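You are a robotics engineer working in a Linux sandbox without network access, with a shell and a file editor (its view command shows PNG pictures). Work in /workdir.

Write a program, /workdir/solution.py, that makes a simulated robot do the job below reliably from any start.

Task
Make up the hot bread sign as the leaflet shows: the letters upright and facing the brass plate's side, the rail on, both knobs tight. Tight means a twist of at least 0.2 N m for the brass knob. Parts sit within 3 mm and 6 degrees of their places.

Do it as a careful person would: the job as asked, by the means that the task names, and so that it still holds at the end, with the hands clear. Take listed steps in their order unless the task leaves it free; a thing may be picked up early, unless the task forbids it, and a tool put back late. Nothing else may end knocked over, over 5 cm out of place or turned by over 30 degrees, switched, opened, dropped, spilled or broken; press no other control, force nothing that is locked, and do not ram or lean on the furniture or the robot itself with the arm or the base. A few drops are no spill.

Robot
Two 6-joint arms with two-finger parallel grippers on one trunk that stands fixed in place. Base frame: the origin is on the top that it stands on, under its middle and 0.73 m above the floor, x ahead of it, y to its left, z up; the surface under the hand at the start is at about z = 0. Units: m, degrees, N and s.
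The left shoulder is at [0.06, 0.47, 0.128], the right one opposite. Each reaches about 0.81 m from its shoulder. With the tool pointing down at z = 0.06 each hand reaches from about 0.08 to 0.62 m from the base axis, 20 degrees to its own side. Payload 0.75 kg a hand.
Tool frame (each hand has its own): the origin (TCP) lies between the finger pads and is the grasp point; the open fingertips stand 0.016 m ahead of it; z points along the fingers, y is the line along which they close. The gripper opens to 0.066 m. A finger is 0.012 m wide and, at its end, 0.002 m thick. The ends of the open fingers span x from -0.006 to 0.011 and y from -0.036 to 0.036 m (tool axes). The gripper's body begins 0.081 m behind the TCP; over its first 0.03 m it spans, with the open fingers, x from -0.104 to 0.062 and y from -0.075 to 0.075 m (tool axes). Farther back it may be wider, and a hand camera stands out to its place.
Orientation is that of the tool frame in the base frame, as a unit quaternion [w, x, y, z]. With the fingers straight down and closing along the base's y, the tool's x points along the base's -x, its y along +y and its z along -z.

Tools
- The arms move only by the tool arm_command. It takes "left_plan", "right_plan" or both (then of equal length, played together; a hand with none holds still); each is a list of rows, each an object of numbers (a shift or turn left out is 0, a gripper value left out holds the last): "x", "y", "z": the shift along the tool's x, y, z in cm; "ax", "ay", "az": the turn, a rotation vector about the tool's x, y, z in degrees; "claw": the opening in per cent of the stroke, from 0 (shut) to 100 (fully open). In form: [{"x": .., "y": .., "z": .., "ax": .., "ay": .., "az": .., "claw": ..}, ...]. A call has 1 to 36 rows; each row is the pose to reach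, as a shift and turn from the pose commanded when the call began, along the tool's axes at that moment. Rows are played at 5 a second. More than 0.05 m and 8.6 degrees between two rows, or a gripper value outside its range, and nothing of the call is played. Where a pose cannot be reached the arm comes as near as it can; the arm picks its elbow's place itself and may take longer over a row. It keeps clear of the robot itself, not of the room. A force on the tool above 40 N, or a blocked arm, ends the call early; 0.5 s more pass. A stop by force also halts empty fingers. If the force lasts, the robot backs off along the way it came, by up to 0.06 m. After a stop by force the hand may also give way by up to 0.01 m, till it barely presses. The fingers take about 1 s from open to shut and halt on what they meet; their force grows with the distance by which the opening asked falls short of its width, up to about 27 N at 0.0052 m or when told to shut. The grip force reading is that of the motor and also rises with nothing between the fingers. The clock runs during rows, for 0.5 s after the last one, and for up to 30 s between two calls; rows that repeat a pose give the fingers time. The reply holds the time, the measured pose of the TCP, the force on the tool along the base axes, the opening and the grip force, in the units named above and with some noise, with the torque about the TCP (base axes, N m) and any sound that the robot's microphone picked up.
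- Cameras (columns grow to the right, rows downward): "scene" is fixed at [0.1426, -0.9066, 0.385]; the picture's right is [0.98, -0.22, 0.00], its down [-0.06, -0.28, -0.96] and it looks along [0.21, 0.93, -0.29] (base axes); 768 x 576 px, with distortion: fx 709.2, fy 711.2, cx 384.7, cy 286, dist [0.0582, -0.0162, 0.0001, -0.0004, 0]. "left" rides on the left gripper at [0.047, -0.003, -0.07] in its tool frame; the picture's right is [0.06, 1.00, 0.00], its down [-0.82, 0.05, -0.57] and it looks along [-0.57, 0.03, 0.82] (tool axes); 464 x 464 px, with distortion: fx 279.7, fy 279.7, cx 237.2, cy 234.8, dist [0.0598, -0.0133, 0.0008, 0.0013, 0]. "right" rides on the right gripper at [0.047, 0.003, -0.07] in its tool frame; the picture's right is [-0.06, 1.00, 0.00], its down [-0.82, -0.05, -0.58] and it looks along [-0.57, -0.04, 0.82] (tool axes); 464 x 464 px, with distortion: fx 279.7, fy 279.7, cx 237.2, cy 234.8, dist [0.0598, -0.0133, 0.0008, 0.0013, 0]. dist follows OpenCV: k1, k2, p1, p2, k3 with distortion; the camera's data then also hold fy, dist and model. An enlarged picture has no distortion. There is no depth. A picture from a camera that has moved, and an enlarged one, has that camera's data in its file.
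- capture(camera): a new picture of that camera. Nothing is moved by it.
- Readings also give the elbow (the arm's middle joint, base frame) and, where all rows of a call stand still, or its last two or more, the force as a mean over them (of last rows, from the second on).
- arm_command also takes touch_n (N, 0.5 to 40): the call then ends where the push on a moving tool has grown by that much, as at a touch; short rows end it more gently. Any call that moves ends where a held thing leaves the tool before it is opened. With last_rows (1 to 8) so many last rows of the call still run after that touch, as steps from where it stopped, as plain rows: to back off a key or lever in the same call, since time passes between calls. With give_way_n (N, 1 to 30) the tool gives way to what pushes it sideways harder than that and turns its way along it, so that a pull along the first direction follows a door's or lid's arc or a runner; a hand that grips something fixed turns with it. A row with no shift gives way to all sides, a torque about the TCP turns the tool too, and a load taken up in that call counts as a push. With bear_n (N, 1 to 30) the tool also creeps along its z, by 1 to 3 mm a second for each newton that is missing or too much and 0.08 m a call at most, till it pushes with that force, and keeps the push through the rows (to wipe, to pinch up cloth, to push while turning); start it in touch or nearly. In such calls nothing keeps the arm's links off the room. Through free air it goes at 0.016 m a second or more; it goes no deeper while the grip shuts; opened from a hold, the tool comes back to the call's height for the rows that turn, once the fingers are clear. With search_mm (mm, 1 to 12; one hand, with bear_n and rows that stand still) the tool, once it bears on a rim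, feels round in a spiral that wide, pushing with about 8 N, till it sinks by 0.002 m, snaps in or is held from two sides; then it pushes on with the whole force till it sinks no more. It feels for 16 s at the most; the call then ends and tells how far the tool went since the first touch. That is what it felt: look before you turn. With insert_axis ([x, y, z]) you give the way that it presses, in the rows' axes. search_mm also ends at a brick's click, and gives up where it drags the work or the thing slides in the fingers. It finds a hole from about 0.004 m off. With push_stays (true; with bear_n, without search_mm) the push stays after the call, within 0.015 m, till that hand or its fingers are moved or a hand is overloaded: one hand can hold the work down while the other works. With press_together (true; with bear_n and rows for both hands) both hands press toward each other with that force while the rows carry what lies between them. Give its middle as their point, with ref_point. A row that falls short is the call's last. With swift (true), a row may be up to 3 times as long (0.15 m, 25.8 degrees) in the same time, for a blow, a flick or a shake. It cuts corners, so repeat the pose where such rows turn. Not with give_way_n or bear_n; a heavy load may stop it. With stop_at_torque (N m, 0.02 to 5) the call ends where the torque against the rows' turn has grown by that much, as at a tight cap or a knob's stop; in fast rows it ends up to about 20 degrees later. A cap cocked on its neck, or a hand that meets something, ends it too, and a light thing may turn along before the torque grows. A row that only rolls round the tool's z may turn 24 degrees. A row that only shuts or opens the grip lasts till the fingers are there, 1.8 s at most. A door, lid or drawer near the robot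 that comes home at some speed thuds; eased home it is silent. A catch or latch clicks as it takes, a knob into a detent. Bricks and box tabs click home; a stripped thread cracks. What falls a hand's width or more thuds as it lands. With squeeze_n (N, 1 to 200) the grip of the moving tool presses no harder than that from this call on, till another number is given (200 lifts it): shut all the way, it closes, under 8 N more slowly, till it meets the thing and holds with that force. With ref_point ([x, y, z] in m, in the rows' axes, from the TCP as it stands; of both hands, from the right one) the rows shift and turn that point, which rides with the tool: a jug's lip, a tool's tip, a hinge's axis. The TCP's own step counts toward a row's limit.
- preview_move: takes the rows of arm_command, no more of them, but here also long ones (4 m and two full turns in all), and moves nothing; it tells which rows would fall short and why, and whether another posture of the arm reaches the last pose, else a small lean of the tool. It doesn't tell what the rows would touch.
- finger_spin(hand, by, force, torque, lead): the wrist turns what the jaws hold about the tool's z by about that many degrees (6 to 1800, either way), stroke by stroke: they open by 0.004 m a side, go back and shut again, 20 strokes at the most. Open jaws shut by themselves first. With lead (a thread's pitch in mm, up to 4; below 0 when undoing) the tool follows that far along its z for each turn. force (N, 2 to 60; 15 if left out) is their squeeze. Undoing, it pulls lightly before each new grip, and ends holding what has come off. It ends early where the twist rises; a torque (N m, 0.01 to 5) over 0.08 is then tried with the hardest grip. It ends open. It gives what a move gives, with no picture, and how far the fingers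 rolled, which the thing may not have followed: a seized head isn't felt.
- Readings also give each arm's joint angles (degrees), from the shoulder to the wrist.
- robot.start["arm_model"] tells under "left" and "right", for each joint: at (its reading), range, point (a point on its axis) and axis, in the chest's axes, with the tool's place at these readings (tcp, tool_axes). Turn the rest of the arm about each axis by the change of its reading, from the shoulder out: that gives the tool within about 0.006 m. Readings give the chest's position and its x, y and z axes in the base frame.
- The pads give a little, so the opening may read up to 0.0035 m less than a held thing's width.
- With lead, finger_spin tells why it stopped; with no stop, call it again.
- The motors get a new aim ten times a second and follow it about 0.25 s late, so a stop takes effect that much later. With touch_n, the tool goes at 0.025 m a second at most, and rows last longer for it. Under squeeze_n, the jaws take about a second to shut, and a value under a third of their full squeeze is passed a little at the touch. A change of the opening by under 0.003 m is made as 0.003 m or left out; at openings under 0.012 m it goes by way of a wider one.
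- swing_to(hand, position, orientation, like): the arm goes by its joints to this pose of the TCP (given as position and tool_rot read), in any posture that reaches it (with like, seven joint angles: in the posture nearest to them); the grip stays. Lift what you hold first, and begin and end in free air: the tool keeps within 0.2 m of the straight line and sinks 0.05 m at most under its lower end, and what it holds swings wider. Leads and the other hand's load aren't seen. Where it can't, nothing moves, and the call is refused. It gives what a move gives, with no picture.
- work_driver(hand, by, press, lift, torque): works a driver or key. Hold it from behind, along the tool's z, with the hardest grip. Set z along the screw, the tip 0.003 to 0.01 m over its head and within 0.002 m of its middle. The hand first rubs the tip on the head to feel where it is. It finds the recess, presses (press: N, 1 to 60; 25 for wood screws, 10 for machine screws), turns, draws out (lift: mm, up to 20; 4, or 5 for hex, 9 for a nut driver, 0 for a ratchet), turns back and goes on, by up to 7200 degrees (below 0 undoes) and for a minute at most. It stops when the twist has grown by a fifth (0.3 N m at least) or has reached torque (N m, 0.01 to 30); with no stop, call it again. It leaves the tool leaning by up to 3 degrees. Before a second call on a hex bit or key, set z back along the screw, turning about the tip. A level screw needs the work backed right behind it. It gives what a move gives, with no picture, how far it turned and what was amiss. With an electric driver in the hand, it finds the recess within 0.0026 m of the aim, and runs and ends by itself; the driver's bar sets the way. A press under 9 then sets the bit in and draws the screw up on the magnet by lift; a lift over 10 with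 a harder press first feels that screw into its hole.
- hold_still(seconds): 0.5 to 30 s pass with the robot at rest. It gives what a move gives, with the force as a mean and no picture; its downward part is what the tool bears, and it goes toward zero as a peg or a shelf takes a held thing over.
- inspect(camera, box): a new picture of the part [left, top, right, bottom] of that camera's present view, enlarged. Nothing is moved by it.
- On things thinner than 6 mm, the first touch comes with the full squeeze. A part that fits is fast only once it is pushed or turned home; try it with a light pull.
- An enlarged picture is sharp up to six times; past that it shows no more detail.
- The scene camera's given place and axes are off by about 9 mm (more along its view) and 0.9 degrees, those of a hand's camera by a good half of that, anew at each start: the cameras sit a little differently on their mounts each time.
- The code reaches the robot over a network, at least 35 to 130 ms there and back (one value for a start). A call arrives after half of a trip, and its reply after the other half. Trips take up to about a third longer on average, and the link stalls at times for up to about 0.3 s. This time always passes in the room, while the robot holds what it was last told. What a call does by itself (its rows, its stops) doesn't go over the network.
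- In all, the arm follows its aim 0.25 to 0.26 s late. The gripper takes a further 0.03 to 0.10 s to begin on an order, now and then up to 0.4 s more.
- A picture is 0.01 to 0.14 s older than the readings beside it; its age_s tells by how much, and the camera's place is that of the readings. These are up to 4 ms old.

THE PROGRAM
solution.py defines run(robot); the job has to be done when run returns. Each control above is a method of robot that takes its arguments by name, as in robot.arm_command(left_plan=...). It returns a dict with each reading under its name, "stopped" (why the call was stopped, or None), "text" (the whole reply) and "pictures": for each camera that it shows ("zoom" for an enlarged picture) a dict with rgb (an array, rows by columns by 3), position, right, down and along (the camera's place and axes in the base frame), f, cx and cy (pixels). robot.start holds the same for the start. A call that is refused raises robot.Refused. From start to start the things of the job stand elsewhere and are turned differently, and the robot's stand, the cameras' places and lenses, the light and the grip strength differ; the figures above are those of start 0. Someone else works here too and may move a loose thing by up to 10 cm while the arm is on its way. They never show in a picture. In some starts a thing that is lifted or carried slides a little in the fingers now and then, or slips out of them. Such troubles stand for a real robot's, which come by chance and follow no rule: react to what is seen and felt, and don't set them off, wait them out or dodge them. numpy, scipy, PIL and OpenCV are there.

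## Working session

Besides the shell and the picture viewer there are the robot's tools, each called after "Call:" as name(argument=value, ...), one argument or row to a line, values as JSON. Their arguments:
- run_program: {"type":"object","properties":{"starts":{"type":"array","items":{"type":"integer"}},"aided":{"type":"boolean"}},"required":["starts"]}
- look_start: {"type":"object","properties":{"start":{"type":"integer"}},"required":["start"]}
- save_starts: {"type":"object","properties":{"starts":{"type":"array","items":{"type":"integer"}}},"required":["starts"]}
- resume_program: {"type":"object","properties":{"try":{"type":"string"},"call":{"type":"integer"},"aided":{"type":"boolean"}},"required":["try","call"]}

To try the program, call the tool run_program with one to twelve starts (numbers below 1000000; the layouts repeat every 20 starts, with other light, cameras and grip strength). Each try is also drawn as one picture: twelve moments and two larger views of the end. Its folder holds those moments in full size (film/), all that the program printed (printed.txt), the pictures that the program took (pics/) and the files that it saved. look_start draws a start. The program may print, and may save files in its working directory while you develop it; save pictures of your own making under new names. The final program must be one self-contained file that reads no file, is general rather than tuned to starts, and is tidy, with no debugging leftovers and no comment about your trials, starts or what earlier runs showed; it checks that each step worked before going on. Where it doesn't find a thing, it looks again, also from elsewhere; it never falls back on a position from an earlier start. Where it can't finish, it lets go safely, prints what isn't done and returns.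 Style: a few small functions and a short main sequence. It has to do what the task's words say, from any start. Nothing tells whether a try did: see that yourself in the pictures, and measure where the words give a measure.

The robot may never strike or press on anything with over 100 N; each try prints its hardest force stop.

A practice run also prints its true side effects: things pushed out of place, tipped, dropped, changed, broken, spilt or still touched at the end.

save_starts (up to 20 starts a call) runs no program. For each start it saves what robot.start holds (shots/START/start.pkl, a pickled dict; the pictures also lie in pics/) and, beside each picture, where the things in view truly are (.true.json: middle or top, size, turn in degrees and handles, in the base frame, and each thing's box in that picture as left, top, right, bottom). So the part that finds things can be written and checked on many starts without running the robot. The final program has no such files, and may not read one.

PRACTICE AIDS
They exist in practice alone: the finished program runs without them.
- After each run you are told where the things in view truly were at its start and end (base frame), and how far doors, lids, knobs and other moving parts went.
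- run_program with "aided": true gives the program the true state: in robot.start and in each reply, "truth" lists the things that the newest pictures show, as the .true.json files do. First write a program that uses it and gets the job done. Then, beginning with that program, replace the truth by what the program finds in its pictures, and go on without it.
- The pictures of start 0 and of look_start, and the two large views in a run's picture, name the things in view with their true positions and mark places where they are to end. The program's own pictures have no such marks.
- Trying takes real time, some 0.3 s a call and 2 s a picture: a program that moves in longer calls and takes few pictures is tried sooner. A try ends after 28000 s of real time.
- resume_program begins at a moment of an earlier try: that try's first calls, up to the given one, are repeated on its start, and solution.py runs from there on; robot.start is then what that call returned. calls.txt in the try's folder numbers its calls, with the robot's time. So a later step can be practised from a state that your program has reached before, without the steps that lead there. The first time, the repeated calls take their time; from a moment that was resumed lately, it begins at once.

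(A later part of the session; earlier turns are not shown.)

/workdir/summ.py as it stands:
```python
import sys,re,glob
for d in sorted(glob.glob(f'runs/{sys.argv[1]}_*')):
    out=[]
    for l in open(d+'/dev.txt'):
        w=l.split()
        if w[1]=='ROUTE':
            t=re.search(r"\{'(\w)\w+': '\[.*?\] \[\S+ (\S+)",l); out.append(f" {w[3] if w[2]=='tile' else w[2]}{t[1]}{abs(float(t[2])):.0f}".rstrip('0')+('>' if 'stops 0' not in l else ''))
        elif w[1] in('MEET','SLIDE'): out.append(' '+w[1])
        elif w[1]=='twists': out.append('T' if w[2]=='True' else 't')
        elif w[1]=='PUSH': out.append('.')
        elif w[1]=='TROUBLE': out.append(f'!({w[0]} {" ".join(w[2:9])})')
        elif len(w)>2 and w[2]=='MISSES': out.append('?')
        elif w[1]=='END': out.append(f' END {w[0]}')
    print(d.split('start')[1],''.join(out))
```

Call:
run_program(
  starts=[128,129,131,132,133,135,137,138],
  aided=true,
)

```text
start 128: the program ran to its end; ended at 847 s after 449 calls; force stops 0; side effects: none; picture: runs/028_start128/film.png
truly, at the start (base frame, m): sign base middle [0.237, 0.119, 0.048], turned -89.0 degrees; letter e tile middle [0.262, 0.52, 0.035], turned -58.0 degrees; letter q tile middle [0.286, 0.481, 0.035], turned -58.0 degrees; letter t tile middle [0.313, 0.552, 0.055], turned -58.0 degrees; letter n tile middle [0.337, 0.513, 0.055], turned -58.0 degrees; letter u tile middle [0.202, -0.217, 0.035], turned -70.0 degrees; letter p tile middle [0.218, -0.261, 0.035], turned -70.0 degrees; letter o tile middle [0.259, -0.197, 0.055], turned -70.0 degrees; letter e tile middle [0.274, -0.24, 0.055], turned -70.0 degrees; accented letter a tile middle [0.29, -0.283, 0.055], turned -70.0 degrees; sign rail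 middle [0.388, 0.097, 0.026], turned -78.0 degrees; brass knob middle [0.47, 0.432, 0.013], turned 132.0 degrees; brass knob middle [0.475, -0.168, 0.013], turned -105.0 degrees; rail rest middle [0.376, 0.112, 0.009], turned -97.0 degrees; letter block middle [0.247, -0.25, 0.018], turned -70.0 degrees; leaflet middle [0.599, 0.114, 0.133], turned -93.0 degrees
truly, at the end (base frame, m): sign base middle [0.237, 0.119, 0.048], turned -89.0 degrees; letter e tile middle [0.243, 0.168, 0.057], turned -57.0 degrees; letter q tile middle [0.286, 0.481, 0.035], turned -58.0 degrees; letter t tile middle [0.236, 0.143, 0.045], turned -89.0 degrees; letter n tile middle [0.337, 0.513, 0.055], turned -58.0 degrees; letter u tile middle [0.202, -0.217, 0.035], turned -70.0 degrees; letter p tile middle [0.218, -0.261, 0.035], turned -70.0 degrees; letter o tile middle [0.259, -0.197, 0.055], turned -70.0 degrees; letter e tile middle [0.274, -0.24, 0.055], turned -70.0 degrees; accented letter a tile middle [0.29, -0.284, 0.055], turned -70.0 degrees; sign rail middle [0.394, 0.095, 0.025], turned -78.0 degrees; brass knob middle [0.373, 0.419, 0.013], turned -164.0 degrees; brass knob middle [0.27, -0.149, 0.013], turned -26.0 degrees; letter f tile middle [0.362, 0.474, 0.055], turned -58.0 degrees; letter a tile middle [0.311, 0.442, 0.035], turned -58.0 degrees; letter block middle [0.312, 0.498, 0.018], turned -58.0 degrees
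Setback: cannot tell how the tile lies
solution.py:1512: UserWarning: Gimbal lock detected. Setting third angle to zero since it is not possible to uniquely determine all angles.
  if plan := planner(world, part):
tile recovered
Setback: the knob cannot be gripped where it lies
Setback: the knob cannot be gripped where it lies
knob FAILED too many setbacks
Setback: cannot tell how the tile lies
Setback: cannot tell how the tile lies
tile FAILED too many setbacks
Setback: the knob cannot be gripped where it lies
Setback: the knob cannot be gripped where it lies
knob FAILED too many setbacks

start 129: the program crashed; ended at 1014 s after 537 calls; force stops 0; side effects: hs t is still touched; picture: runs/028_start129/film.png
truly, at the start (base frame, m): sign base middle [0.202, -0.068, 0.048], turned -92.0 degrees; letter e tile middle [0.34, 0.402, 0.035], turned -118.0 degrees; letter q tile middle [0.318, 0.361, 0.035], turned -118.0 degrees; letter t tile middle [0.392, 0.373, 0.055], turned -118.0 degrees; letter n tile middle [0.371, 0.333, 0.055], turned -118.0 degrees; letter u tile middle [0.361, -0.306, 0.035], turned -85.0 degrees; letter p tile middle [0.365, -0.352, 0.035], turned -85.0 degrees; letter o tile middle [0.421, -0.301, 0.055], turned -85.0 degrees; letter e tile middle [0.424, -0.347, 0.055], turned -85.0 degrees; accented letter a tile middle [0.428, -0.393, 0.055], turned -85.0 degrees; sign rail middle [0.376, 0.029, 0.026], turned -67.0 degrees; brass knob middle [0.107, 0.297, 0.013], turned 139.0 degrees; brass knob middle [0.4, -0.209, 0.013], turned -95.0 degrees; letter block middle [0.345, 0.347, 0.018], turned -118.0 degrees; letter r tile middle [0.368, -0.398, 0.035], turned -85.0 degrees; letter block middle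 [0.395, -0.35, 0.018], turned -85.0 degrees
truly, at the end (base frame, m): sign base middle [0.202, -0.068, 0.048], turned -92.0 degrees; letter t tile middle [0.249, 0.074, 0.179], turned 179.0 degrees; letter n tile middle [0.371, 0.333, 0.055], turned -118.0 degrees; letter u tile middle [0.361, -0.306, 0.035], turned -85.0 degrees; letter p tile middle [0.365, -0.352, 0.035], turned -85.0 degrees; letter o tile middle [0.258, -0.034, 0.02], turned -92.0 degrees; letter e tile middle [0.424, -0.347, 0.055], turned -85.0 degrees; accented letter a tile middle [0.428, -0.393, 0.055], turned -85.0 degrees; sign rail middle [0.376, 0.029, 0.026], turned -67.0 degrees; brass knob middle [0.107, 0.297, 0.013], turned 139.0 degrees; rail rest middle [0.403, 0.008, 0.009], turned -75.0 degrees; letter r tile middle [0.368, -0.398, 0.035], turned -85.0 degrees; letter block middle [0.345, 0.347, 0.018], turned -118.0 degrees; letter block middle [0.395, -0.35, 0.018], turned -85.0 degrees; leaflet middle [0.621, 0.054, 0.133], turned -79.0 degrees
Setback: cannot tell how the tile lies
Setback: cannot tell how the tile lies
tile FAILED too many setbacks
Setback: the knob is nowhere to be seen
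Setback: the knob is nowhere to be seen
knob FAILED too many setbacks
Setback: cannot tell how the tile lies
solution.py:1512: UserWarning: Gimbal lock detected. Setting third angle to zero since it is not possible to uniquely determine all angles.
  if plan := planner(world, part):
Setback: the arm fell short: None
tile FAILED too many setbacks
Traceback (most recent call last):
  File "solution.py", line 1825, in run
    try: _run(DEV['robot'])
         ~~~~^^^^^^^^^^^^^^
  File "solution.py", line 1704, in run
    hold, goal, stops = route(world, part); start = part.pose()
    ^^^^^^^^^^^^^^^^^
TypeError: cannot unpack non-iterable NoneType object

start 131: the program crashed; ended at 765 s after 461 calls; force stops 0; side effects: hs knob0 is still touched; picture: runs/028_start131/film.png
truly, at the start (base frame, m): sign base middle [0.227, 0.121, 0.048], turned -87.0 degrees; letter e tile middle [0.215, 0.541, 0.035], turned -79.0 degrees; letter q tile middle [0.224, 0.496, 0.035], turned -79.0 degrees; letter t tile middle [0.274, 0.553, 0.055], turned -79.0 degrees; letter n tile middle [0.283, 0.507, 0.055], turned -79.0 degrees; letter u tile middle [0.194, -0.157, 0.035], turned -100.0 degrees; letter p tile middle [0.186, -0.202, 0.035], turned -100.0 degrees; letter o tile middle [0.253, -0.167, 0.055], turned -100.0 degrees; letter e tile middle [0.245, -0.212, 0.055], turned -100.0 degrees; accented letter a tile middle [0.237, -0.258, 0.055], turned -100.0 degrees; sign rail middle [0.351, 0.103, 0.026], turned 94.0 degrees; brass knob middle [0.001, 0.143, 0.013], turned -117.0 degrees; brass knob middle [0.357, -0.248, 0.013], turned 91.0 degrees; rail rest middle [0.358, 0.122, 0.009], turned -86.0 degrees; leaflet middle [0.54, 0.02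, 0.133], turned -96.0 degrees; letter block middle [0.216, -0.207, 0.018], turned -100.0 degrees
truly, at the end (base frame, m): sign base middle [0.227, 0.121, 0.048], turned -87.0 degrees; letter e tile middle [0.215, 0.541, 0.035], turned -79.0 degrees; letter q tile middle [0.224, 0.496, 0.035], turned -79.0 degrees; letter t tile middle [0.274, 0.553, 0.055], turned -79.0 degrees; letter n tile middle [0.283, 0.507, 0.055], turned -79.0 degrees; letter u tile middle [0.194, -0.157, 0.035], turned -100.0 degrees; letter p tile middle [0.186, -0.202, 0.035], turned -99.0 degrees; letter o tile middle [0.253, -0.167, 0.055], turned -100.0 degrees; letter e tile middle [0.245, -0.212, 0.055], turned -100.0 degrees; accented letter a tile middle [0.169, -0.201, 0.032], turned -176.0 degrees; sign rail middle [0.351, 0.103, 0.026], turned 94.0 degrees; brass knob middle [0.256, 0.071, 0.185], turned -17.0 degrees; brass knob middle [0.357, -0.248, 0.013], turned 91.0 degrees; rail rest middle [0.358, 0.122, 0.009], turned -86.0 degrees; leaflet middle [0.54, 0.02, 0.133], turned -96.0 degrees; letter block middle [0.216, -0.208, 0.018], turned -100.0 degrees
Setback: the knob is nowhere to be seen
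Setback: the tile cannot be gripped where it lies
Setback: the tile cannot be gripped where it lies
tile FAILED too many setbacks
Setback: the arm fell short: None
Setback: the arm fell short: None
knob FAILED too many setbacks
Traceback (most recent call last):
  File "solution.py", line 1825, in run
    try: _run(DEV['robot'])
         ~~~~^^^^^^^^^^^^^^
  File "solution.py", line 1704, in run
    hold, goal, stops = route(world, part); start = part.pose()
    ^^^^^^^^^^^^^^^^^
TypeError: cannot unpack non-iterable NoneType object

start 132: the program ran to its end; ended at 626 s after 378 calls; force stops 0; side effects: hs knob1 is still touched; hs knob0 was dropped, not set down; hs knob1 was dropped, not set down; picture: runs/028_start132/film.png
truly, at the start (base frame, m): sign base middle [0.276, -0.008, 0.048], turned -89.0 degrees; letter e tile middle [0.204, 0.417, 0.035], turned -74.0 degrees; letter q tile middle [0.217, 0.373, 0.035], turned -74.0 degrees; letter t tile middle [0.262, 0.434, 0.055], turned -74.0 degrees; letter n tile middle [0.274, 0.39, 0.055], turned -74.0 degrees; letter u tile middle [0.21, -0.319, 0.035], turned -88.0 degrees; letter p tile middle [0.212, -0.365, 0.035], turned -88.0 degrees; letter o tile middle [0.27, -0.317, 0.055], turned -88.0 degrees; letter e tile middle [0.272, -0.362, 0.055], turned -88.0 degrees; accented letter a tile middle [0.274, -0.408, 0.055], turned -88.0 degrees; sign rail middle [0.172, -0.028, 0.008], turned 89.0 degrees; brass knob middle [0.357, 0.268, 0.013], turned -25.0 degrees; brass knob middle [0.495, -0.268, 0.013], turned -13.0 degrees; letter f tile middle [0.287, 0.345, 0.055], turned -74.0 degrees; letter block middle [0.246, 0.381, 0.018], turned -74.0 degrees; letter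 a tile middle [0.229, 0.329, 0.035], turned -74.0 degrees
truly, at the end (base frame, m): sign base middle [0.276, -0.008, 0.048], turned -89.0 degrees; letter e tile middle [0.204, 0.418, 0.035], turned -74.0 degrees; letter q tile middle [0.217, 0.374, 0.035], turned -74.0 degrees; letter t tile middle [0.261, 0.436, 0.055], turned -73.0 degrees; letter n tile middle [0.276, -0.055, 0.045], turned -89.0 degrees; letter u tile middle [0.21, -0.319, 0.035], turned -88.0 degrees; letter p tile middle [0.212, -0.365, 0.035], turned -88.0 degrees; letter o tile middle [0.28, -0.142, 0.033], turned 14.0 degrees; letter e tile middle [0.272, -0.362, 0.055], turned -88.0 degrees; accented letter a tile middle [0.274, -0.408, 0.055], turned -88.0 degrees; sign rail middle [0.172, -0.028, 0.008], turned 89.0 degrees; brass knob middle [0.264, 0.1, 0.041], turned 93.0 degrees; brass knob middle [0.25, -0.495, 0.337], turned -70.0 degrees; letter f tile middle [0.287, 0.348, 0.055], turned -73.0 degrees; letter block middle [0.246, 0.383, 0.018], turned -73.0 degrees; letter a tile middle [0.23, 0.33, 0.035], turned -73.0 degrees
Setback: cannot tell how the tile lies
Setback: cannot tell how the tile lies
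tile FAILED too many setbacks
Setback: the arm fell short: None
Setback: the arm fell short: None
knob FAILED too many setbacks
tile recovered
solution.py:1512: UserWarning: Gimbal lock detected. Setting third angle to zero since it is not possible to uniquely determine all angles.
  if plan := planner(world, part):
Setback: the knob is no longer where it was
Setback: there is no room to put the knob down
knob FAILED too many setbacks

start 133: the program ran to its end; ended at 744 s after 416 calls; force stops 0; side effects: none; picture: runs/028_start133/film.png
truly, at the start (base frame, m): sign base middle [0.271, -0.029, 0.048], turned -96.0 degrees; letter e tile middle [0.243, 0.362, 0.035], turned -75.0 degrees; letter q tile middle [0.255, 0.318, 0.035], turned -75.0 degrees; letter t tile middle [0.301, 0.378, 0.055], turned -75.0 degrees; letter n tile middle [0.313, 0.334, 0.055], turned -75.0 degrees; letter u tile middle [0.254, -0.306, 0.035], turned -86.0 degrees; letter p tile middle [0.258, -0.352, 0.035], turned -86.0 degrees; letter o tile middle [0.314, -0.301, 0.055], turned -86.0 degrees; letter e tile middle [0.318, -0.347, 0.055], turned -86.0 degrees; accented letter a tile middle [0.321, -0.393, 0.055], turned -86.0 degrees; sign rail middle [0.478, -0.026, 0.026], turned -91.0 degrees; brass knob middle [0.552, 0.267, 0.013], turned -41.0 degrees; brass knob middle [0.407, -0.187, 0.013], turned -156.0 degrees; rail rest middle [0.455, 0.0, 0.009], turned -96.0 degrees; letter r tile middle [0.261, -0.397, 0.035], turned -86.0 degrees; letter block middle [0.288, -0.349, 0.018], turned -86.0 degrees
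truly, at the end (base frame, m): sign base middle [0.271, -0.029, 0.048], turned -96.0 degrees; letter e tile middle [0.242, 0.362, 0.035], turned -74.0 degrees; letter q tile middle [0.255, 0.318, 0.035], turned -75.0 degrees; letter t tile middle [0.301, 0.378, 0.055], turned -75.0 degrees; letter n tile middle [0.298, 0.215, 0.005], turned -33.0 degrees; letter u tile middle [0.266, -0.076, 0.045], turned -95.0 degrees; letter p tile middle [0.259, -0.351, 0.035], turned -86.0 degrees; letter o tile middle [0.316, -0.301, 0.055], turned -86.0 degrees; letter e tile middle [0.319, -0.347, 0.055], turned -86.0 degrees; accented letter a tile middle [0.321, -0.393, 0.055], turned -86.0 degrees; sign rail middle [0.478, -0.026, 0.026], turned -91.0 degrees; brass knob middle [0.283, 0.276, 0.03], turned -143.0 degrees; brass knob middle [0.273, -0.304, 0.029], turned 62.0 degrees; letter r tile middle [0.262, -0.397, 0.035], turned -86.0 degrees; letter f tile middle [0.297, 0.312, 0.041], turned -165.0 degrees; letter block middle [0.289, -0.349, 0.018], turned -86.0 degrees
Setback: the tile cannot be gripped where it lies
Setback: the tile cannot be gripped where it lies
tile FAILED too many setbacks
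Setback: the knob cannot be gripped where it lies
Setback: the knob cannot be gripped where it lies
knob FAILED too many setbacks
tile recovered
Setback: cannot tell how the knob lies
Setback: cannot tell how the knob lies
knob FAILED too many setbacks

start 135: the program ran to its end; ended at 631 s after 391 calls; force stops 0; side effects: none; picture: runs/028_start135/film.png
truly, at the start (base frame, m): sign base middle [0.256, -0.005, 0.048], turned -94.0 degrees; letter q tile middle [0.19, 0.395, 0.035], turned -105.0 degrees; letter u tile middle [0.194, -0.322, 0.035], turned -68.0 degrees; letter p tile middle [0.211, -0.364, 0.035], turned -68.0 degrees; letter o tile middle [0.25, -0.3, 0.055], turned -68.0 degrees; letter e tile middle [0.267, -0.342, 0.055], turned -68.0 degrees; accented letter a tile middle [0.284, -0.385, 0.055], turned -68.0 degrees; sign rail middle [0.405, -0.036, 0.026], turned -90.0 degrees; brass knob middle [0.547, 0.297, 0.013], turned -4.0 degrees; brass knob middle [0.47, -0.346, 0.013], turned -41.0 degrees; letter block middle [0.24, -0.353, 0.018], turned -68.0 degrees; letter r tile middle [0.228, -0.407, 0.035], turned -68.0 degrees; letter block middle [0.219, 0.387, 0.018], turned -105.0 degrees; letter f tile middle [0.235, 0.335, 0.055], turned -105.0 degrees; letter a tile middle [0.177, 0.35, 0.035], turned -105.0 degrees; rail rest middle [0.405, -0.036, 0.009], turned -90.0 degrees
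truly, at the end (base frame, m): sign base middle [0.256, -0.005, 0.048], turned -95.0 degrees; letter u tile middle [0.194, -0.322, 0.035], turned -68.0 degrees; letter p tile middle [0.138, -0.15, 0.005], turned -88.0 degrees; letter o tile middle [0.25, -0.3, 0.055], turned -68.0 degrees; letter e tile middle [0.339, -0.251, 0.016], turned 119.0 degrees; accented letter a tile middle [0.284, -0.385, 0.055], turned -68.0 degrees; sign rail middle [0.405, -0.036, 0.026], turned -90.0 degrees; brass knob middle [0.271, 0.187, 0.104], turned -99.0 degrees; brass knob middle [0.241, -0.196, 0.104], turned 61.0 degrees; letter r tile middle [0.228, -0.407, 0.035], turned -68.0 degrees; letter block middle [0.219, 0.387, 0.018], turned -105.0 degrees; letter block middle [0.239, -0.353, 0.018], turned -68.0 degrees
Setback: cannot tell how the tile lies
Setback: cannot tell how the tile lies
tile FAILED too many setbacks
knob recovered
Setback: cannot tell how the tile lies
Setback: cannot tell how the tile lies
tile FAILED too many setbacks
knob recovered

start 137: the program ran to its end; ended at 799 s after 525 calls; force stops 0; side effects: hs f is still touched; picture: runs/028_start137/film.png
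truly, at the start (base frame, m): sign base middle [0.203, 0.032, 0.048], turned -83.0 degrees; letter e tile middle [0.212, 0.414, 0.035], turned -105.0 degrees; letter q tile middle [0.201, 0.37, 0.035], turned -105.0 degrees; letter t tile middle [0.27, 0.399, 0.055], turned -105.0 degrees; letter n tile middle [0.259, 0.355, 0.055], turned -105.0 degrees; letter u tile middle [0.146, -0.256, 0.035], turned -78.0 degrees; letter p tile middle [0.156, -0.301, 0.035], turned -78.0 degrees; letter o tile middle [0.205, -0.243, 0.055], turned -78.0 degrees; letter e tile middle [0.215, -0.288, 0.055], turned -78.0 degrees; accented letter a tile middle [0.224, -0.333, 0.055], turned -78.0 degrees; sign rail middle [0.34, 0.044, 0.008], turned 86.0 degrees; brass knob middle [0.513, 0.404, 0.013], turned 160.0 degrees; brass knob middle [0.522, -0.35, 0.013], turned -44.0 degrees; rail rest middle [0.392, 0.076, 0.009], turned -94.0 degrees; leaflet middle [0.585, 0.078, 0.133], turned -79.0 degrees; letter block middle [0.186, -0.295, 0.018], turned -78.0 degrees
truly, at the end (base frame, m): sign base middle [0.202, 0.032, 0.048], turned -83.0 degrees; letter e tile middle [0.199, 0.056, 0.045], turned -83.0 degrees; letter q tile middle [0.201, 0.37, 0.035], turned -105.0 degrees; letter t tile middle [0.27, 0.399, 0.055], turned -105.0 degrees; letter n tile middle [0.259, 0.355, 0.055], turned -105.0 degrees; letter u tile middle [0.146, -0.256, 0.035], turned -78.0 degrees; letter p tile middle [0.156, -0.301, 0.035], turned -78.0 degrees; letter e tile middle [0.215, -0.288, 0.055], turned -78.0 degrees; accented letter a tile middle [0.224, -0.333, 0.055], turned -78.0 degrees; sign rail middle [0.34, 0.044, 0.008], turned 86.0 degrees; brass knob middle [0.179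, 0.222, 0.104], turned 82.0 degrees; brass knob middle [0.226, -0.159, 0.104], turned 11.0 degrees; letter f tile middle [0.261, -0.486, 0.275], turned -178.0 degrees; letter r tile middle [0.166, -0.346, 0.035], turned -78.0 degrees; letter block middle [0.23, 0.362, 0.018], turned -105.0 degrees; letter a tile middle [0.189, 0.325, 0.035], turned -105.0 degrees
Setback: cannot tell how the tile lies
tile recovered
knob recovered
Setback: cannot tell how the tile lies
solution.py:1512: UserWarning: Gimbal lock detected. Setting third angle to zero since it is not possible to uniquely determine all angles.
  if plan := planner(world, part):
Setback: the tile is no longer where it was
tile FAILED too many setbacks
knob recovered

start 138: the program ran to its end; ended at 584 s after 362 calls; force stops 0; side effects: none; picture: runs/028_start138/film.png
truly, at the start (base frame, m): sign base middle [0.273, -0.004, 0.048], turned -85.0 degrees; letter e tile middle [0.295, 0.387, 0.035], turned -72.0 degrees; letter q tile middle [0.309, 0.344, 0.035], turned -72.0 degrees; letter t tile middle [0.352, 0.406, 0.055], turned -72.0 degrees; letter n tile middle [0.366, 0.362, 0.055], turned -72.0 degrees; letter u tile middle [0.337, -0.298, 0.035], turned -124.0 degrees; letter p tile middle [0.311, -0.336, 0.035], turned -124.0 degrees; letter o tile middle [0.386, -0.331, 0.055], turned -124.0 degrees; letter e tile middle [0.361, -0.369, 0.055], turned -124.0 degrees; accented letter a tile middle [0.335, -0.408, 0.055], turned -124.0 degrees; sign rail middle [0.158, -0.037, 0.008], turned -91.0 degrees; brass knob middle [0.538, 0.304, 0.013], turned 4.0 degrees; brass knob middle [0.394, -0.18, 0.013], turned -7.0 degrees; rail rest middle [0.38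, 0.02, 0.009], turned -90.0 degrees; letter r tile middle [0.285, -0.374, 0.035], turned -124.0 degrees; leaflet middle [0.596, 0.037, 0.133], turned -86.0 degrees
truly, at the end (base frame, m): sign base middle [0.273, -0.004, 0.048], turned -85.0 degrees; letter q tile middle [0.309, 0.344, 0.035], turned -72.0 degrees; letter t tile middle [0.352, 0.406, 0.055], turned -72.0 degrees; letter n tile middle [0.366, 0.362, 0.055], turned -72.0 degrees; letter u tile middle [0.337, -0.298, 0.035], turned -124.0 degrees; letter p tile middle [0.373, -0.179, 0.021], turned 74.0 degrees; letter o tile middle [0.373, -0.143, 0.005], turned -106.0 degrees; letter e tile middle [0.361, -0.369, 0.055], turned -124.0 degrees; accented letter a tile middle [0.335, -0.407, 0.055], turned -124.0 degrees; sign rail middle [0.158, -0.037, 0.008], turned -91.0 degrees; brass knob middle [0.632, 0.31, 0.013], turned 4.0 degrees; brass knob middle [0.288, -0.196, 0.104], turned 76.0 degrees; letter f tile middle [0.381, 0.319, 0.055], turned -72.0 degrees; letter block middle [0.338, 0.353, 0.018], turned -72.0 degrees; letter a tile middle [0.324, 0.3, 0.035], turned -72.0 degrees; letter r tile middle [0.286, -0.374, 0.035], turned -124.0 degrees
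Setback: cannot tell how the tile lies
Setback: cannot tell how the tile lies
tile FAILED too many setbacks
solution.py:1512: UserWarning: Gimbal lock detected. Setting third angle to zero since it is not possible to uniquely determine all angles.
  if plan := planner(world, part):
knob recovered
Setback: cannot tell how the tile lies
Setback: cannot tell how the tile lies
tile FAILED too many setbacks
knob FAILED the knob is no longer where it was
```

```bash
cd /workdir && export OMP_NUM_THREADS=1 OPENBLAS_NUM_THREADS=1; python summ.py 023; python summ.py 022 2>/dev/null; python summ.py 021 2>/dev/null; ls runs | head -120 | tr '\n' ' '
```

```text
110  Pr>. Pr.. Ãr>. Ãr.. Or>. Ol.. Ql.. Ur>. Ul... El... Nl.. Tl.. Er>. El.. MEET?. raill.. knobr..?!(552 the knob is no longer where it)?!(568 the knob is no longer where it)tttttttTT knobl..tttttttTT END 958
113  Pr>. Pl.. Ãr22.. Or12.. Ql12.... Ur.. Er... Nl>. Nr.. Tl>. Tr.. El>. Er.. raill.. knobr..?!(501 the knob is no longer where it)tttttttTT knobl..tttttttT END 886
114  Pr>. Pl.. Ãr>. Ãl.. Or22... Ql12.... Ur..... Er?!(319 the letter rack is no longer where) Er12?!(337 the letter rack is no longer where) Er?!(369 the letter rack is no longer where) Er?!(386 the letter rack is no longer where) Er22?!(419 the letter rack is no longer where) Er12?!(439 the letter rack is no longer where) Er12?!(457 the letter rack is no longer where) Er?!(474 the letter rack is no longer where)!(474 too many setbacks) END 478
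115  Pr>. Pl.. Ãr>. Ãl... Or22... Ql>. Ql... Ur... Er..... Nl22............. Tl>?. Tr.. El12>. Er.. raill.. knobr?!(629 the knob is no longer where it)??? knobr.....?!(697 the knob is no longer where it)??? knobr?!(727 the knob is no longer where it) knobr..?..?!(775 the knob is no longer where it)???!(841 the knob is nowhere to be seen)!(900 the knob is nowhere to be seen)!(965 the knob is nowhere to be seen)!(1030 the knob is nowhere to be seen)!(1030 too many setbacks) END 1034
119  Pr>. Pl.. Ãr22.. Or22... Ql.. Ur..... Er... Nl22... Tl>. Tr... El>. Er.. raill.. knobr??...tttttttTTT knobl..ttttttttTTT END 986
121  Pr>. Pl.. Ãr>. Ãl............ Or>. Ol... Ql.. Ur12.. Er12..... Nl12............ Tl22... El>?. Er.. raill.. knobr..tttttttTT knobl25>?. knobl..tttttttTT END 1114
122  Pr.. Ãr.. Or..... Ql.. Ur12.. El.. Nl.. Tl.. Er>. El.. raill.. knobr25>!(409 the arm fell short: None) knobr25>!(448 the arm fell short: None) knobr25>!(487 the arm fell short: None) knobr25>!(522 the arm fell short: None) knobr25>!(561 the arm fell short: None)!(605 the knob cannot be gripped where it) knobr25>!(643 the arm fell short: None)!(687 the knob cannot be gripped where it)!(687 too many setbacks) END 691
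123  Pr>. Pl.. Ãr>. Ãl.. Or>. Ol.... Ql...... Ur22.. Er12....... Nl... Tl12... El12.. raill.. knobr...tttttttT knobl!(753 the arm fell short: stopped in row) knobl???..?!(795 the knob is no longer where it)??? knobl???.?.?.?.........!(908 the knob does not go in)?.?!(925 the knob is no longer where it) knobl??.?.?..?!(971 the knob is no longer where it)???!(1031 the knob is nowhere to be seen)!(1086 the knob is nowhere to be seen)!(1141 the knob is nowhere to be seen)!(1141 too many setbacks) END 1145
124  Pr.. Ãr.. Or.. Ql12...... Ur.. El..... Nl.. Tl.. Er>?. El.. raill.. knobr..tttttttT knobr25>. knobl..tttttttT END 845
125  Pr>. Pl.... Ãr>. Ãl............!(260 the tile does not go in). Ãl12........ Or22......... Ql12.. Ur.. Er..... Nl>. Nr.. Tl>. Tr.. El>. Er.... raill?!(709 the base is no longer where it)??. raill........?!(800 the rail is no longer where it)?? knobr?..tttttttTT?!(1025 the knob is no longer where it)?!(1044 the knob is no longer where it)?!(1063 the knob is no longer where it)?!(1082 the knob is no longer where it)?!(1101 the knob is no longer where it)?!(1120 the knob is no longer where it)T knobl..ttttttt?!(1330 the knob is no longer where it)T END 1371
126  Pr12>. Pl.. Ãr>. Ãl.. Or>. Ol.... Ql12... Ur12... Er.. Nl>. Nr..... Tl>. Tr.. El>. Er... raill.. knobr....tttttttTT knobl....tttttttTtTT END 1027
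127  Pr>. Pl.. Ãr>. Ãl12... Or>. Ol... Ql.. Ur22............!(386 the tile does not go in). Ul.... Er12.. Nl.... Tl12.. El12.. raill.. knobr..tttttttTTttT knobl..tttttttTT END 1047
0 ... END 947
100 ... END 1254
113 ... END 873
120 .!(671 the arm fell short: stopped in row) END 671
121 ... END 1184
20 ... END 853
60 ... END 949
110  Pr>??. Pr.. Ãr.. Or>. Ol.. Ql...... Ur>?. Ul?!(265 the tile is no longer where it)???!(343 the tile is nowhere to be seen)!(410 the tile is nowhere to be seen)!(473 the tile is nowhere to be seen)!(542 the tile is nowhere to be seen)!(613 the tile is nowhere to be seen)!(688 the tile is nowhere to be seen)!(756 the tile is nowhere to be seen)!(756 too many setbacks) END 756
113  Pr>??. Pl?!(101 the tile is no longer where it)? Pl12?!(129 the tile is no longer where it)? Pl?!(155 the tile is no longer where it)? Pl12?!(180 the tile is no longer where it)? Pl?!(208 the tile is no longer where it)?? Pl22.. Ãr22.. Or12... Ql12... Ur... Er.. Nl>??. Nr?!(449 the tile is no longer where it)???!(519 the tile is nowhere to be seen)!(582 the tile is nowhere to be seen)!(644 the tile is nowhere to be seen)!(707 the tile is nowhere to be seen)!(770 the tile is nowhere to be seen)!(835 the tile is nowhere to be seen)!(899 the tile is nowhere to be seen)!(899 too many setbacks) END 899
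114  Pr>??. Pl... Ãr>?. Ãl.. Or22.. Ql12.. Ur.. Er.. Nl>??. Nr.. Tl>??. Tr.. El>??. Er... SLIDE. MEET?. raill.. knobr.. knobrttttttt!(749 the wrist was stopped: stopped in row) knobr!(802 the wrist was stopped: stopped in row) knobr?!(828 the knob is no longer where it) knobr!(869 the wrist was stopped: stopped in row) knobrT knobl25>???. knobl?!(958 the arm fell short: stopped in row) knobl?!(979 the knob is no longer where it) knobl??.?.?.?..?!(1050 the knob is no longer where it)??? knobl.......?..?!(1148 the knob is no longer where it)???!(1195 the knob cannot be gripped where it)!(1226 the knob cannot be gripped where it) knobl25>!(1260 the arm fell short: None) knobl25>!(1295 the arm fell short: None)!(1295 too many setbacks) END 1295
115  Pr>?. Pl.. Ãr>?. Ãl.. Or22.. Ql>. Ql.. Ur12..... Er.. Nl22.. Tl>. Tr.. El22>??. Er.. raill.. knobr!(520 the arm fell short: stopped in row)!(578 the knob is nowhere to be seen)!(634 the knob is nowhere to be seen)!(693 the knob is nowhere to be seen)!(751 the knob is nowhere to be seen)!(809 the knob is nowhere to be seen)!(867 the knob is nowhere to be seen)!(925 the knob is nowhere to be seen)!(925 too many setbacks) END 925
116  Pr.. Ãr... Or.. Ql............ Ur12.. El.. Nl.. Tl.. Er>. El.... raill.. knobr25>. knobr.. knobrtttttttT knobl?!(667 the knob is no longer where it)??? knobl.. knobltttttttT END 890
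117 ? Pr>. Pl......... Ãr>. Ãl... Or22........ Ql... Ur12.. Er.. Nl12.. Tl22.. El>. Er.. raill.. knobr.. knobrtttttttT knobl.. knobltttttttT END 962
118  Pr>. Pl.. Ãr>. Ãl... Or22.... Ql... Ur12..... Er..... Nl22.. Tl>??. Tr.. El>??. Er... raill.. knobr?!(550 the knob is no longer where it)??? knobr.. knobrtttttttT knobl25>. knobl.. knobltttttttT END 977
119  Pr>. Pl!(98 the tile is no longer where it) Pl12... Ãr22........... Or22.. Ql.. Ur.. Er.. Nl22.. Tl>?. Tr...... El>. Er.. raill.. knobr.. knobrttttttt!(804 the wrist was stopped: stopped in row) knobr!(840 the wrist was stopped: stopped in row) knobr?!(870 the knob is no longer where it) knobr!(921 the wrist was stopped: stopped in row) knobrT knobl.. knoblt?!(1041 the knob is no longer where it) knoblt?!(1095 the knob is no longer where it)? knobl?!(1127 the knob is no longer where it)? knobl?!(1156 the knob is no longer where it)? knobl?!(1187 the knob is no longer where it)?? knobr!(1230 the wrist was stopped: stopped in row)?? knobrT END 1275
120  Pr>??. Pl?!(94 the tile is no longer where it)?? Pl12... Ãr>. Ãl.. Or22.. Ql.. Ur12.. Er.... Nl22.. Tl>??. Tr.. El>??. Er.. raill.. knobr.. knobrtttttttT knobl.. knobltttttttT END 905
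121  Pr>?. Pl....... Ãr>?. Ãl.... Or>?. Ol.. Ql.. Ur12.. Er12.. Nl12.. Tl22.... El>?. Er?!(456 the tile is no longer where it)???!(525 the tile is nowhere to be seen)!(588 the tile is nowhere to be seen)!(655 the tile is nowhere to be seen)!(719 the tile is nowhere to be seen)!(783 the tile is nowhere to be seen)!(846 the tile is nowhere to be seen)!(905 the tile is nowhere to be seen)!(905 too many setbacks) END 905
122  Pr.. Ãr.. Or.... Ql.. Ur12.. El... Nl... Tl.. Er>??. El..... raill?!(419 the base is no longer where it)??. raill?!(464 the base is no longer where it)??. raill?!(509 the base is no longer where it)??. raill?!(552 the base is no longer where it)??. raill?!(595 the base is no longer where it)??. raill?!(640 the base is no longer where it)??. raill?!(685 the base is no longer where it)??. raill?!(726 the base is no longer where it)!(726 too many setbacks) END 726
127  Pr>. Pl.. Ãr>. Ãl... Or>. Ol.. Ql.. Ur12... Er12.. Nl... Tl12.... El12... raill.. knobr.. knobrttttttt!(661 the wrist was stopped: stopped in row) knobr!(697 the wrist was stopped: stopped in row)?????!(740 the arm fell short: None)?!(810 the knob is nowhere to be seen)?!(878 the knob is nowhere to be seen)?!(946 the knob is nowhere to be seen)!(1015 the knob is nowhere to be seen)?!(1085 the knob is nowhere to be seen)!(1085 too many setbacks) END 1085
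002_start1 003_start0 004_start0 005_start0 006_start0 007_start0 008_start20 008_start22 009_start0 010_start0 011_start0 012_start0 013_start0 014_start0 015_start0 016_start41 016_start43 016_start44 016_start45 016_start46 016_start49 016_start50 016_start51 016_start52 016_start54 016_start56 016_start57 017_start60 017_start62 017_start67 017_start68 017_start70 017_start73 017_start74 017_start75 017_start78 017_start79 017_start90 017_start94 018_start100 018_start101 018_start102 018_start103 018_start104 018_start105 018_start106 018_start107 018_start108 018_start109 018_start111 018_start112 019_start0 020_start0 021_start110 021_start113 021_start114 021_start115 021_start116 021_start117 021_start118 021_start119 021_start120 021_start121 021_start122 021_start127 022_start0 022_start100 022_start113 022_start120 022_start121 022_start20 022_start60 023_start110 023_start113 023_start114 023_start115 023_start119 023_start121 023_start122 023_start123 023_start124 023_start125 023_start126 023_start127 024_start115 025_start115 026_start115 026_start121 027_start122 028_start128 028_start129 028_start131 028_start132 028_start133 028_start135 028_start137 028_start138 
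```

```bash
cd /workdir && d=runs/028_start128; n=$(grep -n DROP $d/dev.txt | head -1 | cut -d: -f1); tail -n +$n $d/dev.txt | cut -c1-260 | head -120
```

```text
110 DROP tile [273.9 374.1 146.3] [-0.1 -0. -57.4]
110 let go at [-252.8 43.7 146.2] [-0.1 -0. 31.6] [(0.0081, [1.2, -0.5, -2.9])]
111 REPLY {'heard': 'thud'}
115 recognise tile 1 True 0.75/98 [273.9 374.1 146.3] [-0.1 -0. -57.4]
118 recognise tile 2 False 0.75/98 0.32/98 [273.9 374.1 146.3] [-0.1 -0. -57.4]
118 recognise tile 2 True 0.64/98 0.79/98 [279.6 364. -4.4] [95.1 -7.3 92.3]
121 l sees base 0.88/205 d[0.5 -1.2 0. ] [-0.1 -0.1 -0. ] -> [234.8 120.6 0. ] [-0. 0. -88.9]
125 l sees base 0.94/179 d[0.6 0.3 0.5] [-0. -0.1 0. ] -> [234.9 120.5 0. ] [-0. 0. -88.9]
129 l sees base 0.94/522 d[0.2 0.4 0.1] [0. -0.1 0. ] -> [234.9 120.5 0. ] [-0. -0. -88.9]
130 recognise tile 3 False 0.55/48 0.17/55 0.52/35 [308.4 365.5 0. ] [0. 0. 3.]
130 TROUBLE cannot tell how the tile lies
138 recognise base 1 True 1.00/450 [236. 112. 0.] [0. 0. 90.]
141 recognise base 2 True 1.00/450 0.97/475 1.00/450 0.97/475 [234.6 120.2 0. ] [0. -0. -89.]
144 recognise tile 1 True 1.00/94 [279.8 364.1 -3.5] [95.3 -7.6 92.3]
147 recognise tile 2 True 1.00/94 0.95/97 [279.9 364.2 -2.8] [95.5 -3.9 93. ]
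150 l sees base 0.95/136 d[-0.5 -0.3 -0.8] [-0. 0.1 0.1] -> [234.6 120.2 -0. ] [0. -0. -89.]
154 l sees base 0.93/177 d[0.4 0.5 0.3] [-0. -0. 0.1] -> [234.7 120.2 0. ] [0. 0. -89.]
158 l sees base 0.93/515 d[-0.4 0.6 -0.2] [0. -0. 0.1] -> [234.7 120.3 -0. ] [0. -0. -89.]
159 recognise tile 3 True 0.71/98 0.46/97 0.16/98 [277.8 364.8 3.3] [89.9 -0.4 93. ]
162 l sees tile 0.97/94 d[0.1 -0.1 -0.2] [-0. -0. 0.1] -> [277.8 364.8 3.2] [89.8 -0.5 93. ]
166 l sees tile 0.95/94 d[0.1 -0.2 0.1] [-0. -0. 0.1] -> [277.8 364.8 3.2] [89.8 -0.6 93. ]
167 MEET tile [277.8 364.8 3.2] [-89.8 0.6 -87. ] {'left': ('[0. -14. 25.7] [-90. 90. 0.]', array([-61., 5., -2., -27., 49., 40.])), 'right': ('[1.3 -0. 50.5] [180. 0. -0.]', array([57., -2., 5., 30., 51., 46.]))} [250. 0. 235.] [-45. 0. 180.] 0.1
170 l sees tile 0.93/94 d[-0.1 1.1 0.7] [-0.9 0.1 -0.4] -> [278. 364.8 3.4] [-90.7 0.2 -87.1]
172 l sees tile 0.97/94 d[0. 1.3 0.6] [0.2 0. -0. ] -> [278.1 364.8 3.1] [-90.5 0.2 -87.1]
177 settle 5 [array([0.45, -1.4 , -0.24])]
181 l sees tile 0.96/82 d[-0.2 -2.3 -1.5] [0.1 0.3 0. ] -> [27.2 0.2 13.3] [90.1 -0. -89.7]
189 r sees tile 0.93/46 d[0.8 -1. -0.7] [-0.1 -0. -0. ] -> [27.2 0.2 13.2] [90. -0. -89.7]
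191 r sees tile 0.88/60 d[-0.3 -0.2 0. ] [0. 0.1 0.3] -> [27.2 0.2 13.2] [90. -0.2 -89.7]
192 settle 1 [array([-0.91, 0.1 , -0.52])]
193 let go at [120.3 14.9 234.8] [-45.1 0.2 -90.7] [(0.0307, [7.9, -15.9, 4.0])]
202 settle 0 [array([-0.21, -1.65, 0.33])]
203 r sees base 0.92/167 d[-0.3 -0.5 0.3] [-0. 0.1 -0. ] -> [234.4 120.4 0. ] [0. -0. -88.9]
203 r sees tile 0.98/71 d[-0.2 0.6 0.1] [-0. -0.4 -0.2] -> [0. -0.6 49.1] [180. 0.4 0.2]
204 settle 1 [array([1.42, 0.48, -0.66])]
205 r sees base 0.70/23 0.85/23 d[-0. 0.1 0. ] [-0. 0. 0.] -> [234.4 120.4 0. ] [0. -0. -88.9]
205 r sees tile 0.92/71 d[0.1 -0. -0.1] [-0. -0.3 -0. ] -> [0.1 -0.6 49.2] [180. 0.7 0.2]
206 settle 1 [array([0.12, -0.96, -0.83])]
207 PUSH [(array([0.29, -0.14, 2.19]), [-0.1, 0.0, 8.8])]
207 let go at [119.1 -86.6 0.2] [-0.1 0. 28.8] [(0.0081, [-0.1, 0.0, 8.8])]
210 r sees tile 0.92/98 d[0.1 0.3 -0. ] [-0.5 0.6 -0.6] -> [150.2 0.1 -0. ] [-0.5 0.6 -60.6]
210 ROUTE tile T from [150.2 0.1 -0. ] [-0.5 0.6 -60.6] stops 0 to [233.8 145.4 16. ] [0. -0. -88.9] {'left': '[-1.3 0. 50.5] [180. 0. 180.]'} 0.0
216 l sees tile 0.92/98 d[0.1 -0.4 -1. ] [0.2 -0.8 0.3] -> [150.2 -0.1 -0.2] [-0.3 -0.1 -60.3]
218 l sees tile 0.96/98 d[-0.6 -0.5 1. ] [0.2 0.3 -0.5] -> [150.2 0.1 -0.1] [-0.2 0.1 -60.7]
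222 settle 4 [array([-0.25, 0.37, -0.28])]
226 l sees tile 0.93/65 d[0.4 0.1 0.5] [-0.7 -0.3 0.3] -> [-2.6 0.1 49.7] [179.3 0.3 179.7]
231 l sees base 0.92/218 d[-0.8 -0. 0.1] [-0.1 -0. -0. ] -> [234.4 120.6 0.1] [0. -0. -89.]
232 l sees base 0.90/219 d[-0. 0.1 0. ] [-0. -0. -0.] -> [234.5 120.6 0.1] [0. -0. -89.]
232 l sees tile 0.97/65 d[-0. 0. 0.1] [-0. -0.1 0. ] -> [-2.6 0.1 49.6] [179.2 0.3 179.7]
233 settle 1 [array([-0.24, -0.27, -1.21])]
234 l sees base 0.99/205 d[-0.2 0. 0.1] [0. 0.1 0. ] -> [234.5 120.7 0.1] [0. -0. -88.9]
234 l sees tile 0.98/65 d[-0. 0.1 0. ] [0.1 -0. 0. ] -> [-2.6 0.1 49.6] [179.3 0.4 179.7]
239 settle 5 [array([0.49, 0.63, 0.75])]
240 PUSH [(array([0.47, -0.22, -0.96]), [1.2, -1.2, 5.8])]
241 PUSH [(array([0.77, 0.08, 2.02]), [0.8, -3.9, 16.6])]
241 let go at [-24.2 0.1 16. ] [0. -0.2 -0.1] [(0.0081, [0.8, -3.9, 16.6])]
244 l sees tile 0.92/64 d[0.3 0.1 0.1] [-0. -0. 0.] -> [-25. -0. 16.] [-0. 0. 0.]
244 ROUTE knob from [473.6 -165.9 -0. ] [-0. -0. -0.2] stops 0 to [238.1 -71.4 91.1] [-0. 0. 151.1] {'right': '[2.6 -1.5 18. ] [180. 0. 150.]'} 0.1
250 r sees knob 1.00/62 d[-0.2 0.1 -1.2] [-0.1 0.1 -0.4] -> [473.5 -165.7 -0. ] [-0. -0. -0.6]
252 r sees knob 0.93/74 d[0.4 0.1 -1.3] [-0. 0.1 1.3] -> [474. -165.6 -0.1] [-0. -0. 0.7]
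253 settle 1 [array([0.08, 0.6 , 0.08])]
256 r sees knob 1.00/44 d[-0. 0. 0.3] [-0.3 0.2 -0. ] -> [2.4 -0. 17.3] [179.7 -0.2 150. ]
259 DROP knob [288.4 -92.3 175.9] [0. 0.1 -0.3]
259 let go at [213.8 49.9 175.8] [0. 0.1 88.6] [(0.0242, [-4.7, -7.2, -7.4])]
264 recognise knob 1 False 0.23/89 [288.4 -92.3 175.9] [0. 0.1 -0.3]
264 recognise knob 1 True 0.84/91 [268. -148. 0.] [0. 0. 0.]
267 recognise knob 2 True 0.84/91 0.52/49 [263. -149. 21.9] [155.6 -7.8 90.1]
270 r sees base 0.93/174 d[-0. -1.1 -0.3] [-0.1 -0. 0.1] -> [234.5 120.5 0.1] [0. -0. -88.9]
274 r sees base 0.93/570 d[-0.8 -0.2 -0.5] [0. 0.1 -0. ] -> [234.4 120.7 0. ] [0. 0. -89.]
278 r sees base 0.92/126 d[-0.3 -0.1 0.1] [0.1 0.1 0. ] -> [234.4 120.7 0. ] [0. 0. -88.9]
279 recognise knob 3 True 0.21/48 0.36/65 0.12/78 [263. -148.6 24.9] [153.8 -12.2 81.5]
279 TROUBLE the knob cannot be gripped where it lies
287 recognise base 1 True 0.90/531 [236. 112. 0.] [0. 0. 90.]
290 recognise base 2 True 0.90/531 0.96/609 0.90/531 0.96/609 [234.7 120.5 0. ] [0. 0. -88.9]
295 recognise knob 1 True 0.85/90 [263. -148.6 24.9] [153.8 -12.2 81.5]
298 recognise knob 2 True 0.85/90 0.91/109 [262.5 -149.4 21.3] [156.4 -14.5 73.1]
301 r sees base 0.94/180 d[-0.2 -1.5 -0.2] [-0.1 0. 0. ] -> [234.6 120.5 0. ] [0. 0. -89.]
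305 r sees base 0.93/569 d[-0.9 0. -0.6] [0. 0. 0.] -> [234.5 120.6 -0. ] [0. 0. -89.]
309 r sees base 0.91/127 d[-0.3 -0.5 0.2] [0. 0.1 0.1] -> [234.5 120.6 -0. ] [0. 0. -89.]
310 recognise knob 3 True 0.71/82 0.21/45 0.25/76 [263. -148.4 25.5] [151.4 -0.8 99.5]
310 TROUBLE the knob cannot be gripped where it lies
310 TROUBLE too many setbacks
311 ROUTE tile E from [256.6 521.8 6. ] [0. -0. -57.3] stops 0 to [235.3 73.5 16. ] [0. 0. -89.] {'left': '[-1.3 0. 50.5] [180. 0. 180.]'} 0.0
316 l sees letter rack 0.99/284 d[0.1 0.6 0.2] [0.2 -0. 0. ] -> [306.7 499.3 0. ] [0. -0. -57.3]
318 l sees letter rack 0.93/237 d[-0.2 0.2 0.4] [-0. 0.1 0. ] -> [306.7 499.3 0. ] [0. -0. -57.3]
319 settle 1 [array([-0.47, 0.28, 0.78])]
323 l sees tile 0.95/64 d[-0.1 -0. 1. ] [-0.8 0.2 0.2] -> [-2.3 -0. 49.8] [179.2 -0.2 179.8]
326 DROP tile [239.7 169.3 145.5] [0.4 0.1 -57.1]
326 let go at [-48.7 6.1 145.5] [0.3 0.1 32. ] [(0.0081, [1.4, -1.7, -0.5])]
327 REPLY {'heard': 'thud'}
331 recognise tile 1 True 0.57/96 [239.8 169.2 145.5] [0.4 0.1 -57.1]
334 recognise tile 2 False 0.58/96 0.34/97 [239.8 169.2 145.5] [0.4 0.1 -57.1]
337 recognise tile 1 True 0.45/99 [239.8 169.2 145.5] [0.4 0.1 -57.1]
340 recognise tile 2 True 0.50/97 0.50/98 [257.8 199.8 164.2] [75.2 -20. -10.2]
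343 l sees base 0.93/383 d[-0.3 -0.5 0.7] [-0.1 0. 0.1] -> [234.3 120.1 0. ] [0. 0. -89.]
347 l sees base 0.94/276 d[0.5 -0. 0.5] [-0.1 0. 0. ] -> [234.3 120. 0.1] [0. 0. -89.]
351 l sees base 0.81/303 0.81/302 d[-0.7 0.3 0.4] [0. 0.1 0. ] -> [234.4 120.1 0.1] [0. 0. -89.]
352 recognise tile 3 False 0.64/99 0.44/99 0.11/99 [250.4 172.6 142.2] [0. 0. -105.3]
352 TROUBLE cannot tell how the tile lies
358 recognise base 1 True 0.92/509 [236. 112. 0.] [0. 0. 90.]
363 recognise base 2 True 0.92/509 0.92/531 0.92/509 0.92/531 [234.5 120.4 0. ] [0. 0. -89.]
366 recognise tile 1 True 0.71/96 [258.1 199.6 164.1] [75.5 -19.5 -10.4]
369 recognise tile 2 True 0.68/96 0.58/100 [251. 194.6 164.9] [109.5 -27.2 -10.6]
372 l sees base 0.93/400 d[-0.6 -0.4 0.2] [0. 0.1 0. ] -> [234.6 120.5 0. ] [0. 0. -89.]
376 l sees base 0.92/324 d[0.8 -0.4 0.3] [-0.1 0. -0. ] -> [234.6 120.4 0.1] [0. 0. -89.]
380 l sees base 0.83/368 0.83/367 d[-0.3 -0.1 0.1] [0. 0.1 0. ] -> [234.6 120.4 0.1] [0. 0. -89.]
381 recognise tile 3 False 0.56/98 0.38/70 0.14/96 [250.3 166.9 127.3] [0. 0. -91.4]
381 TROUBLE cannot tell how the tile lies
381 TROUBLE too many setbacks
381 ROUTE knob from [465.4 434.2 -0. ] [0. -0. 0.2] stops 0 to [231.1 312.3 91.1] [0. 0. -89.] {'left': '[3. 0. 18.] [180. 0. 180.]'} 0.1
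384 l sees knob 1.00/62 d[0.3 -0.1 -0.2] [-0. -0. 0.2] -> [465.5 434.2 -0. ] [0. -0. 0.4]
386 l sees knob 0.88/72 d[0.2 0.2 -0.8] [-0. 0. 0.9] -> [465.6 434.2 -0. ] [-0. -0. 1.3]
387 settle 1 [array([-0.23, -0.4 , 0.45])]
390 l sees knob 0.95/45 d[-0.5 0.2 0.3] [-0. -0.6 -0. ] -> [2.6 0.2 17.6] [180. 0.6 -180. ]
393 DROP knob [400.4 400.9 176.3] [0. 0. 0.2]
393 let go at [-277.6 170.8 176.1] [0. 0. 89.2] [(0.0245, [-4.8, 1.3, -5.0])]
394 REPLY {'heard': 'thud'}
398 recognise knob 1 False 0.27/97 [400.4 401.3 176.3] [0. 0. 0.2]
398 recognise knob 1 True 1.00/62 [368. 420. 0.] [0. 0. 0.]
401 recognise knob 2 True 1.00/62 0.66/78 [369. 420.9 19.2] [178. -2.2 -1.2]
404 l MISSES base 0.00/0 -> [234.5 120.4 0.1] [0. 0. -89.]
```

```bash
cd /workdir && cat slides.py; grep -l "do not hold" runs/0{16,17,18,21,23}_*/printed.txt; grep -c thud runs/0{16,17,18,21,23}_*/dev.txt | grep -v ":0"
```

```text
"""in-hand corrections over 2 mm"""
import sys,glob,re
import numpy as np
for d in sorted(sum((glob.glob(f'runs/{g}_*') for g in sys.argv[1:]),[])):
    out=[]
    for l in open(d+'/dev.txt'):
        m=re.match(r'(\d+) \w sees (tile|knob|rail) .* d\[(.*?)\] \[(.*?)\] -> \[(.*?)\] \[(.*?)\]',l)
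        if m:
            v=[np.array(m[k].split(),float) for k in(3,4,5,6)]
            if abs(v[3][0])>120 and np.linalg.norm(v[0])>2 and (m[2]!='rail' or abs(v[0][2])>2): out.append(f"{m[1]}:{m[2][0]}{v[0].round().astype(int).tolist()}{v[1][1]:.0f}°")
        if 'TROUBLE the arm' in l and 'left the' in l: out.append(l.split()[0]+':LEFT')
    print(d[5:],*out)
runs/018_start109/printed.txt
runs/018_start109/dev.txt:1
runs/021_start113/dev.txt:1
runs/021_start115/dev.txt:1
runs/023_start123/dev.txt:2
```

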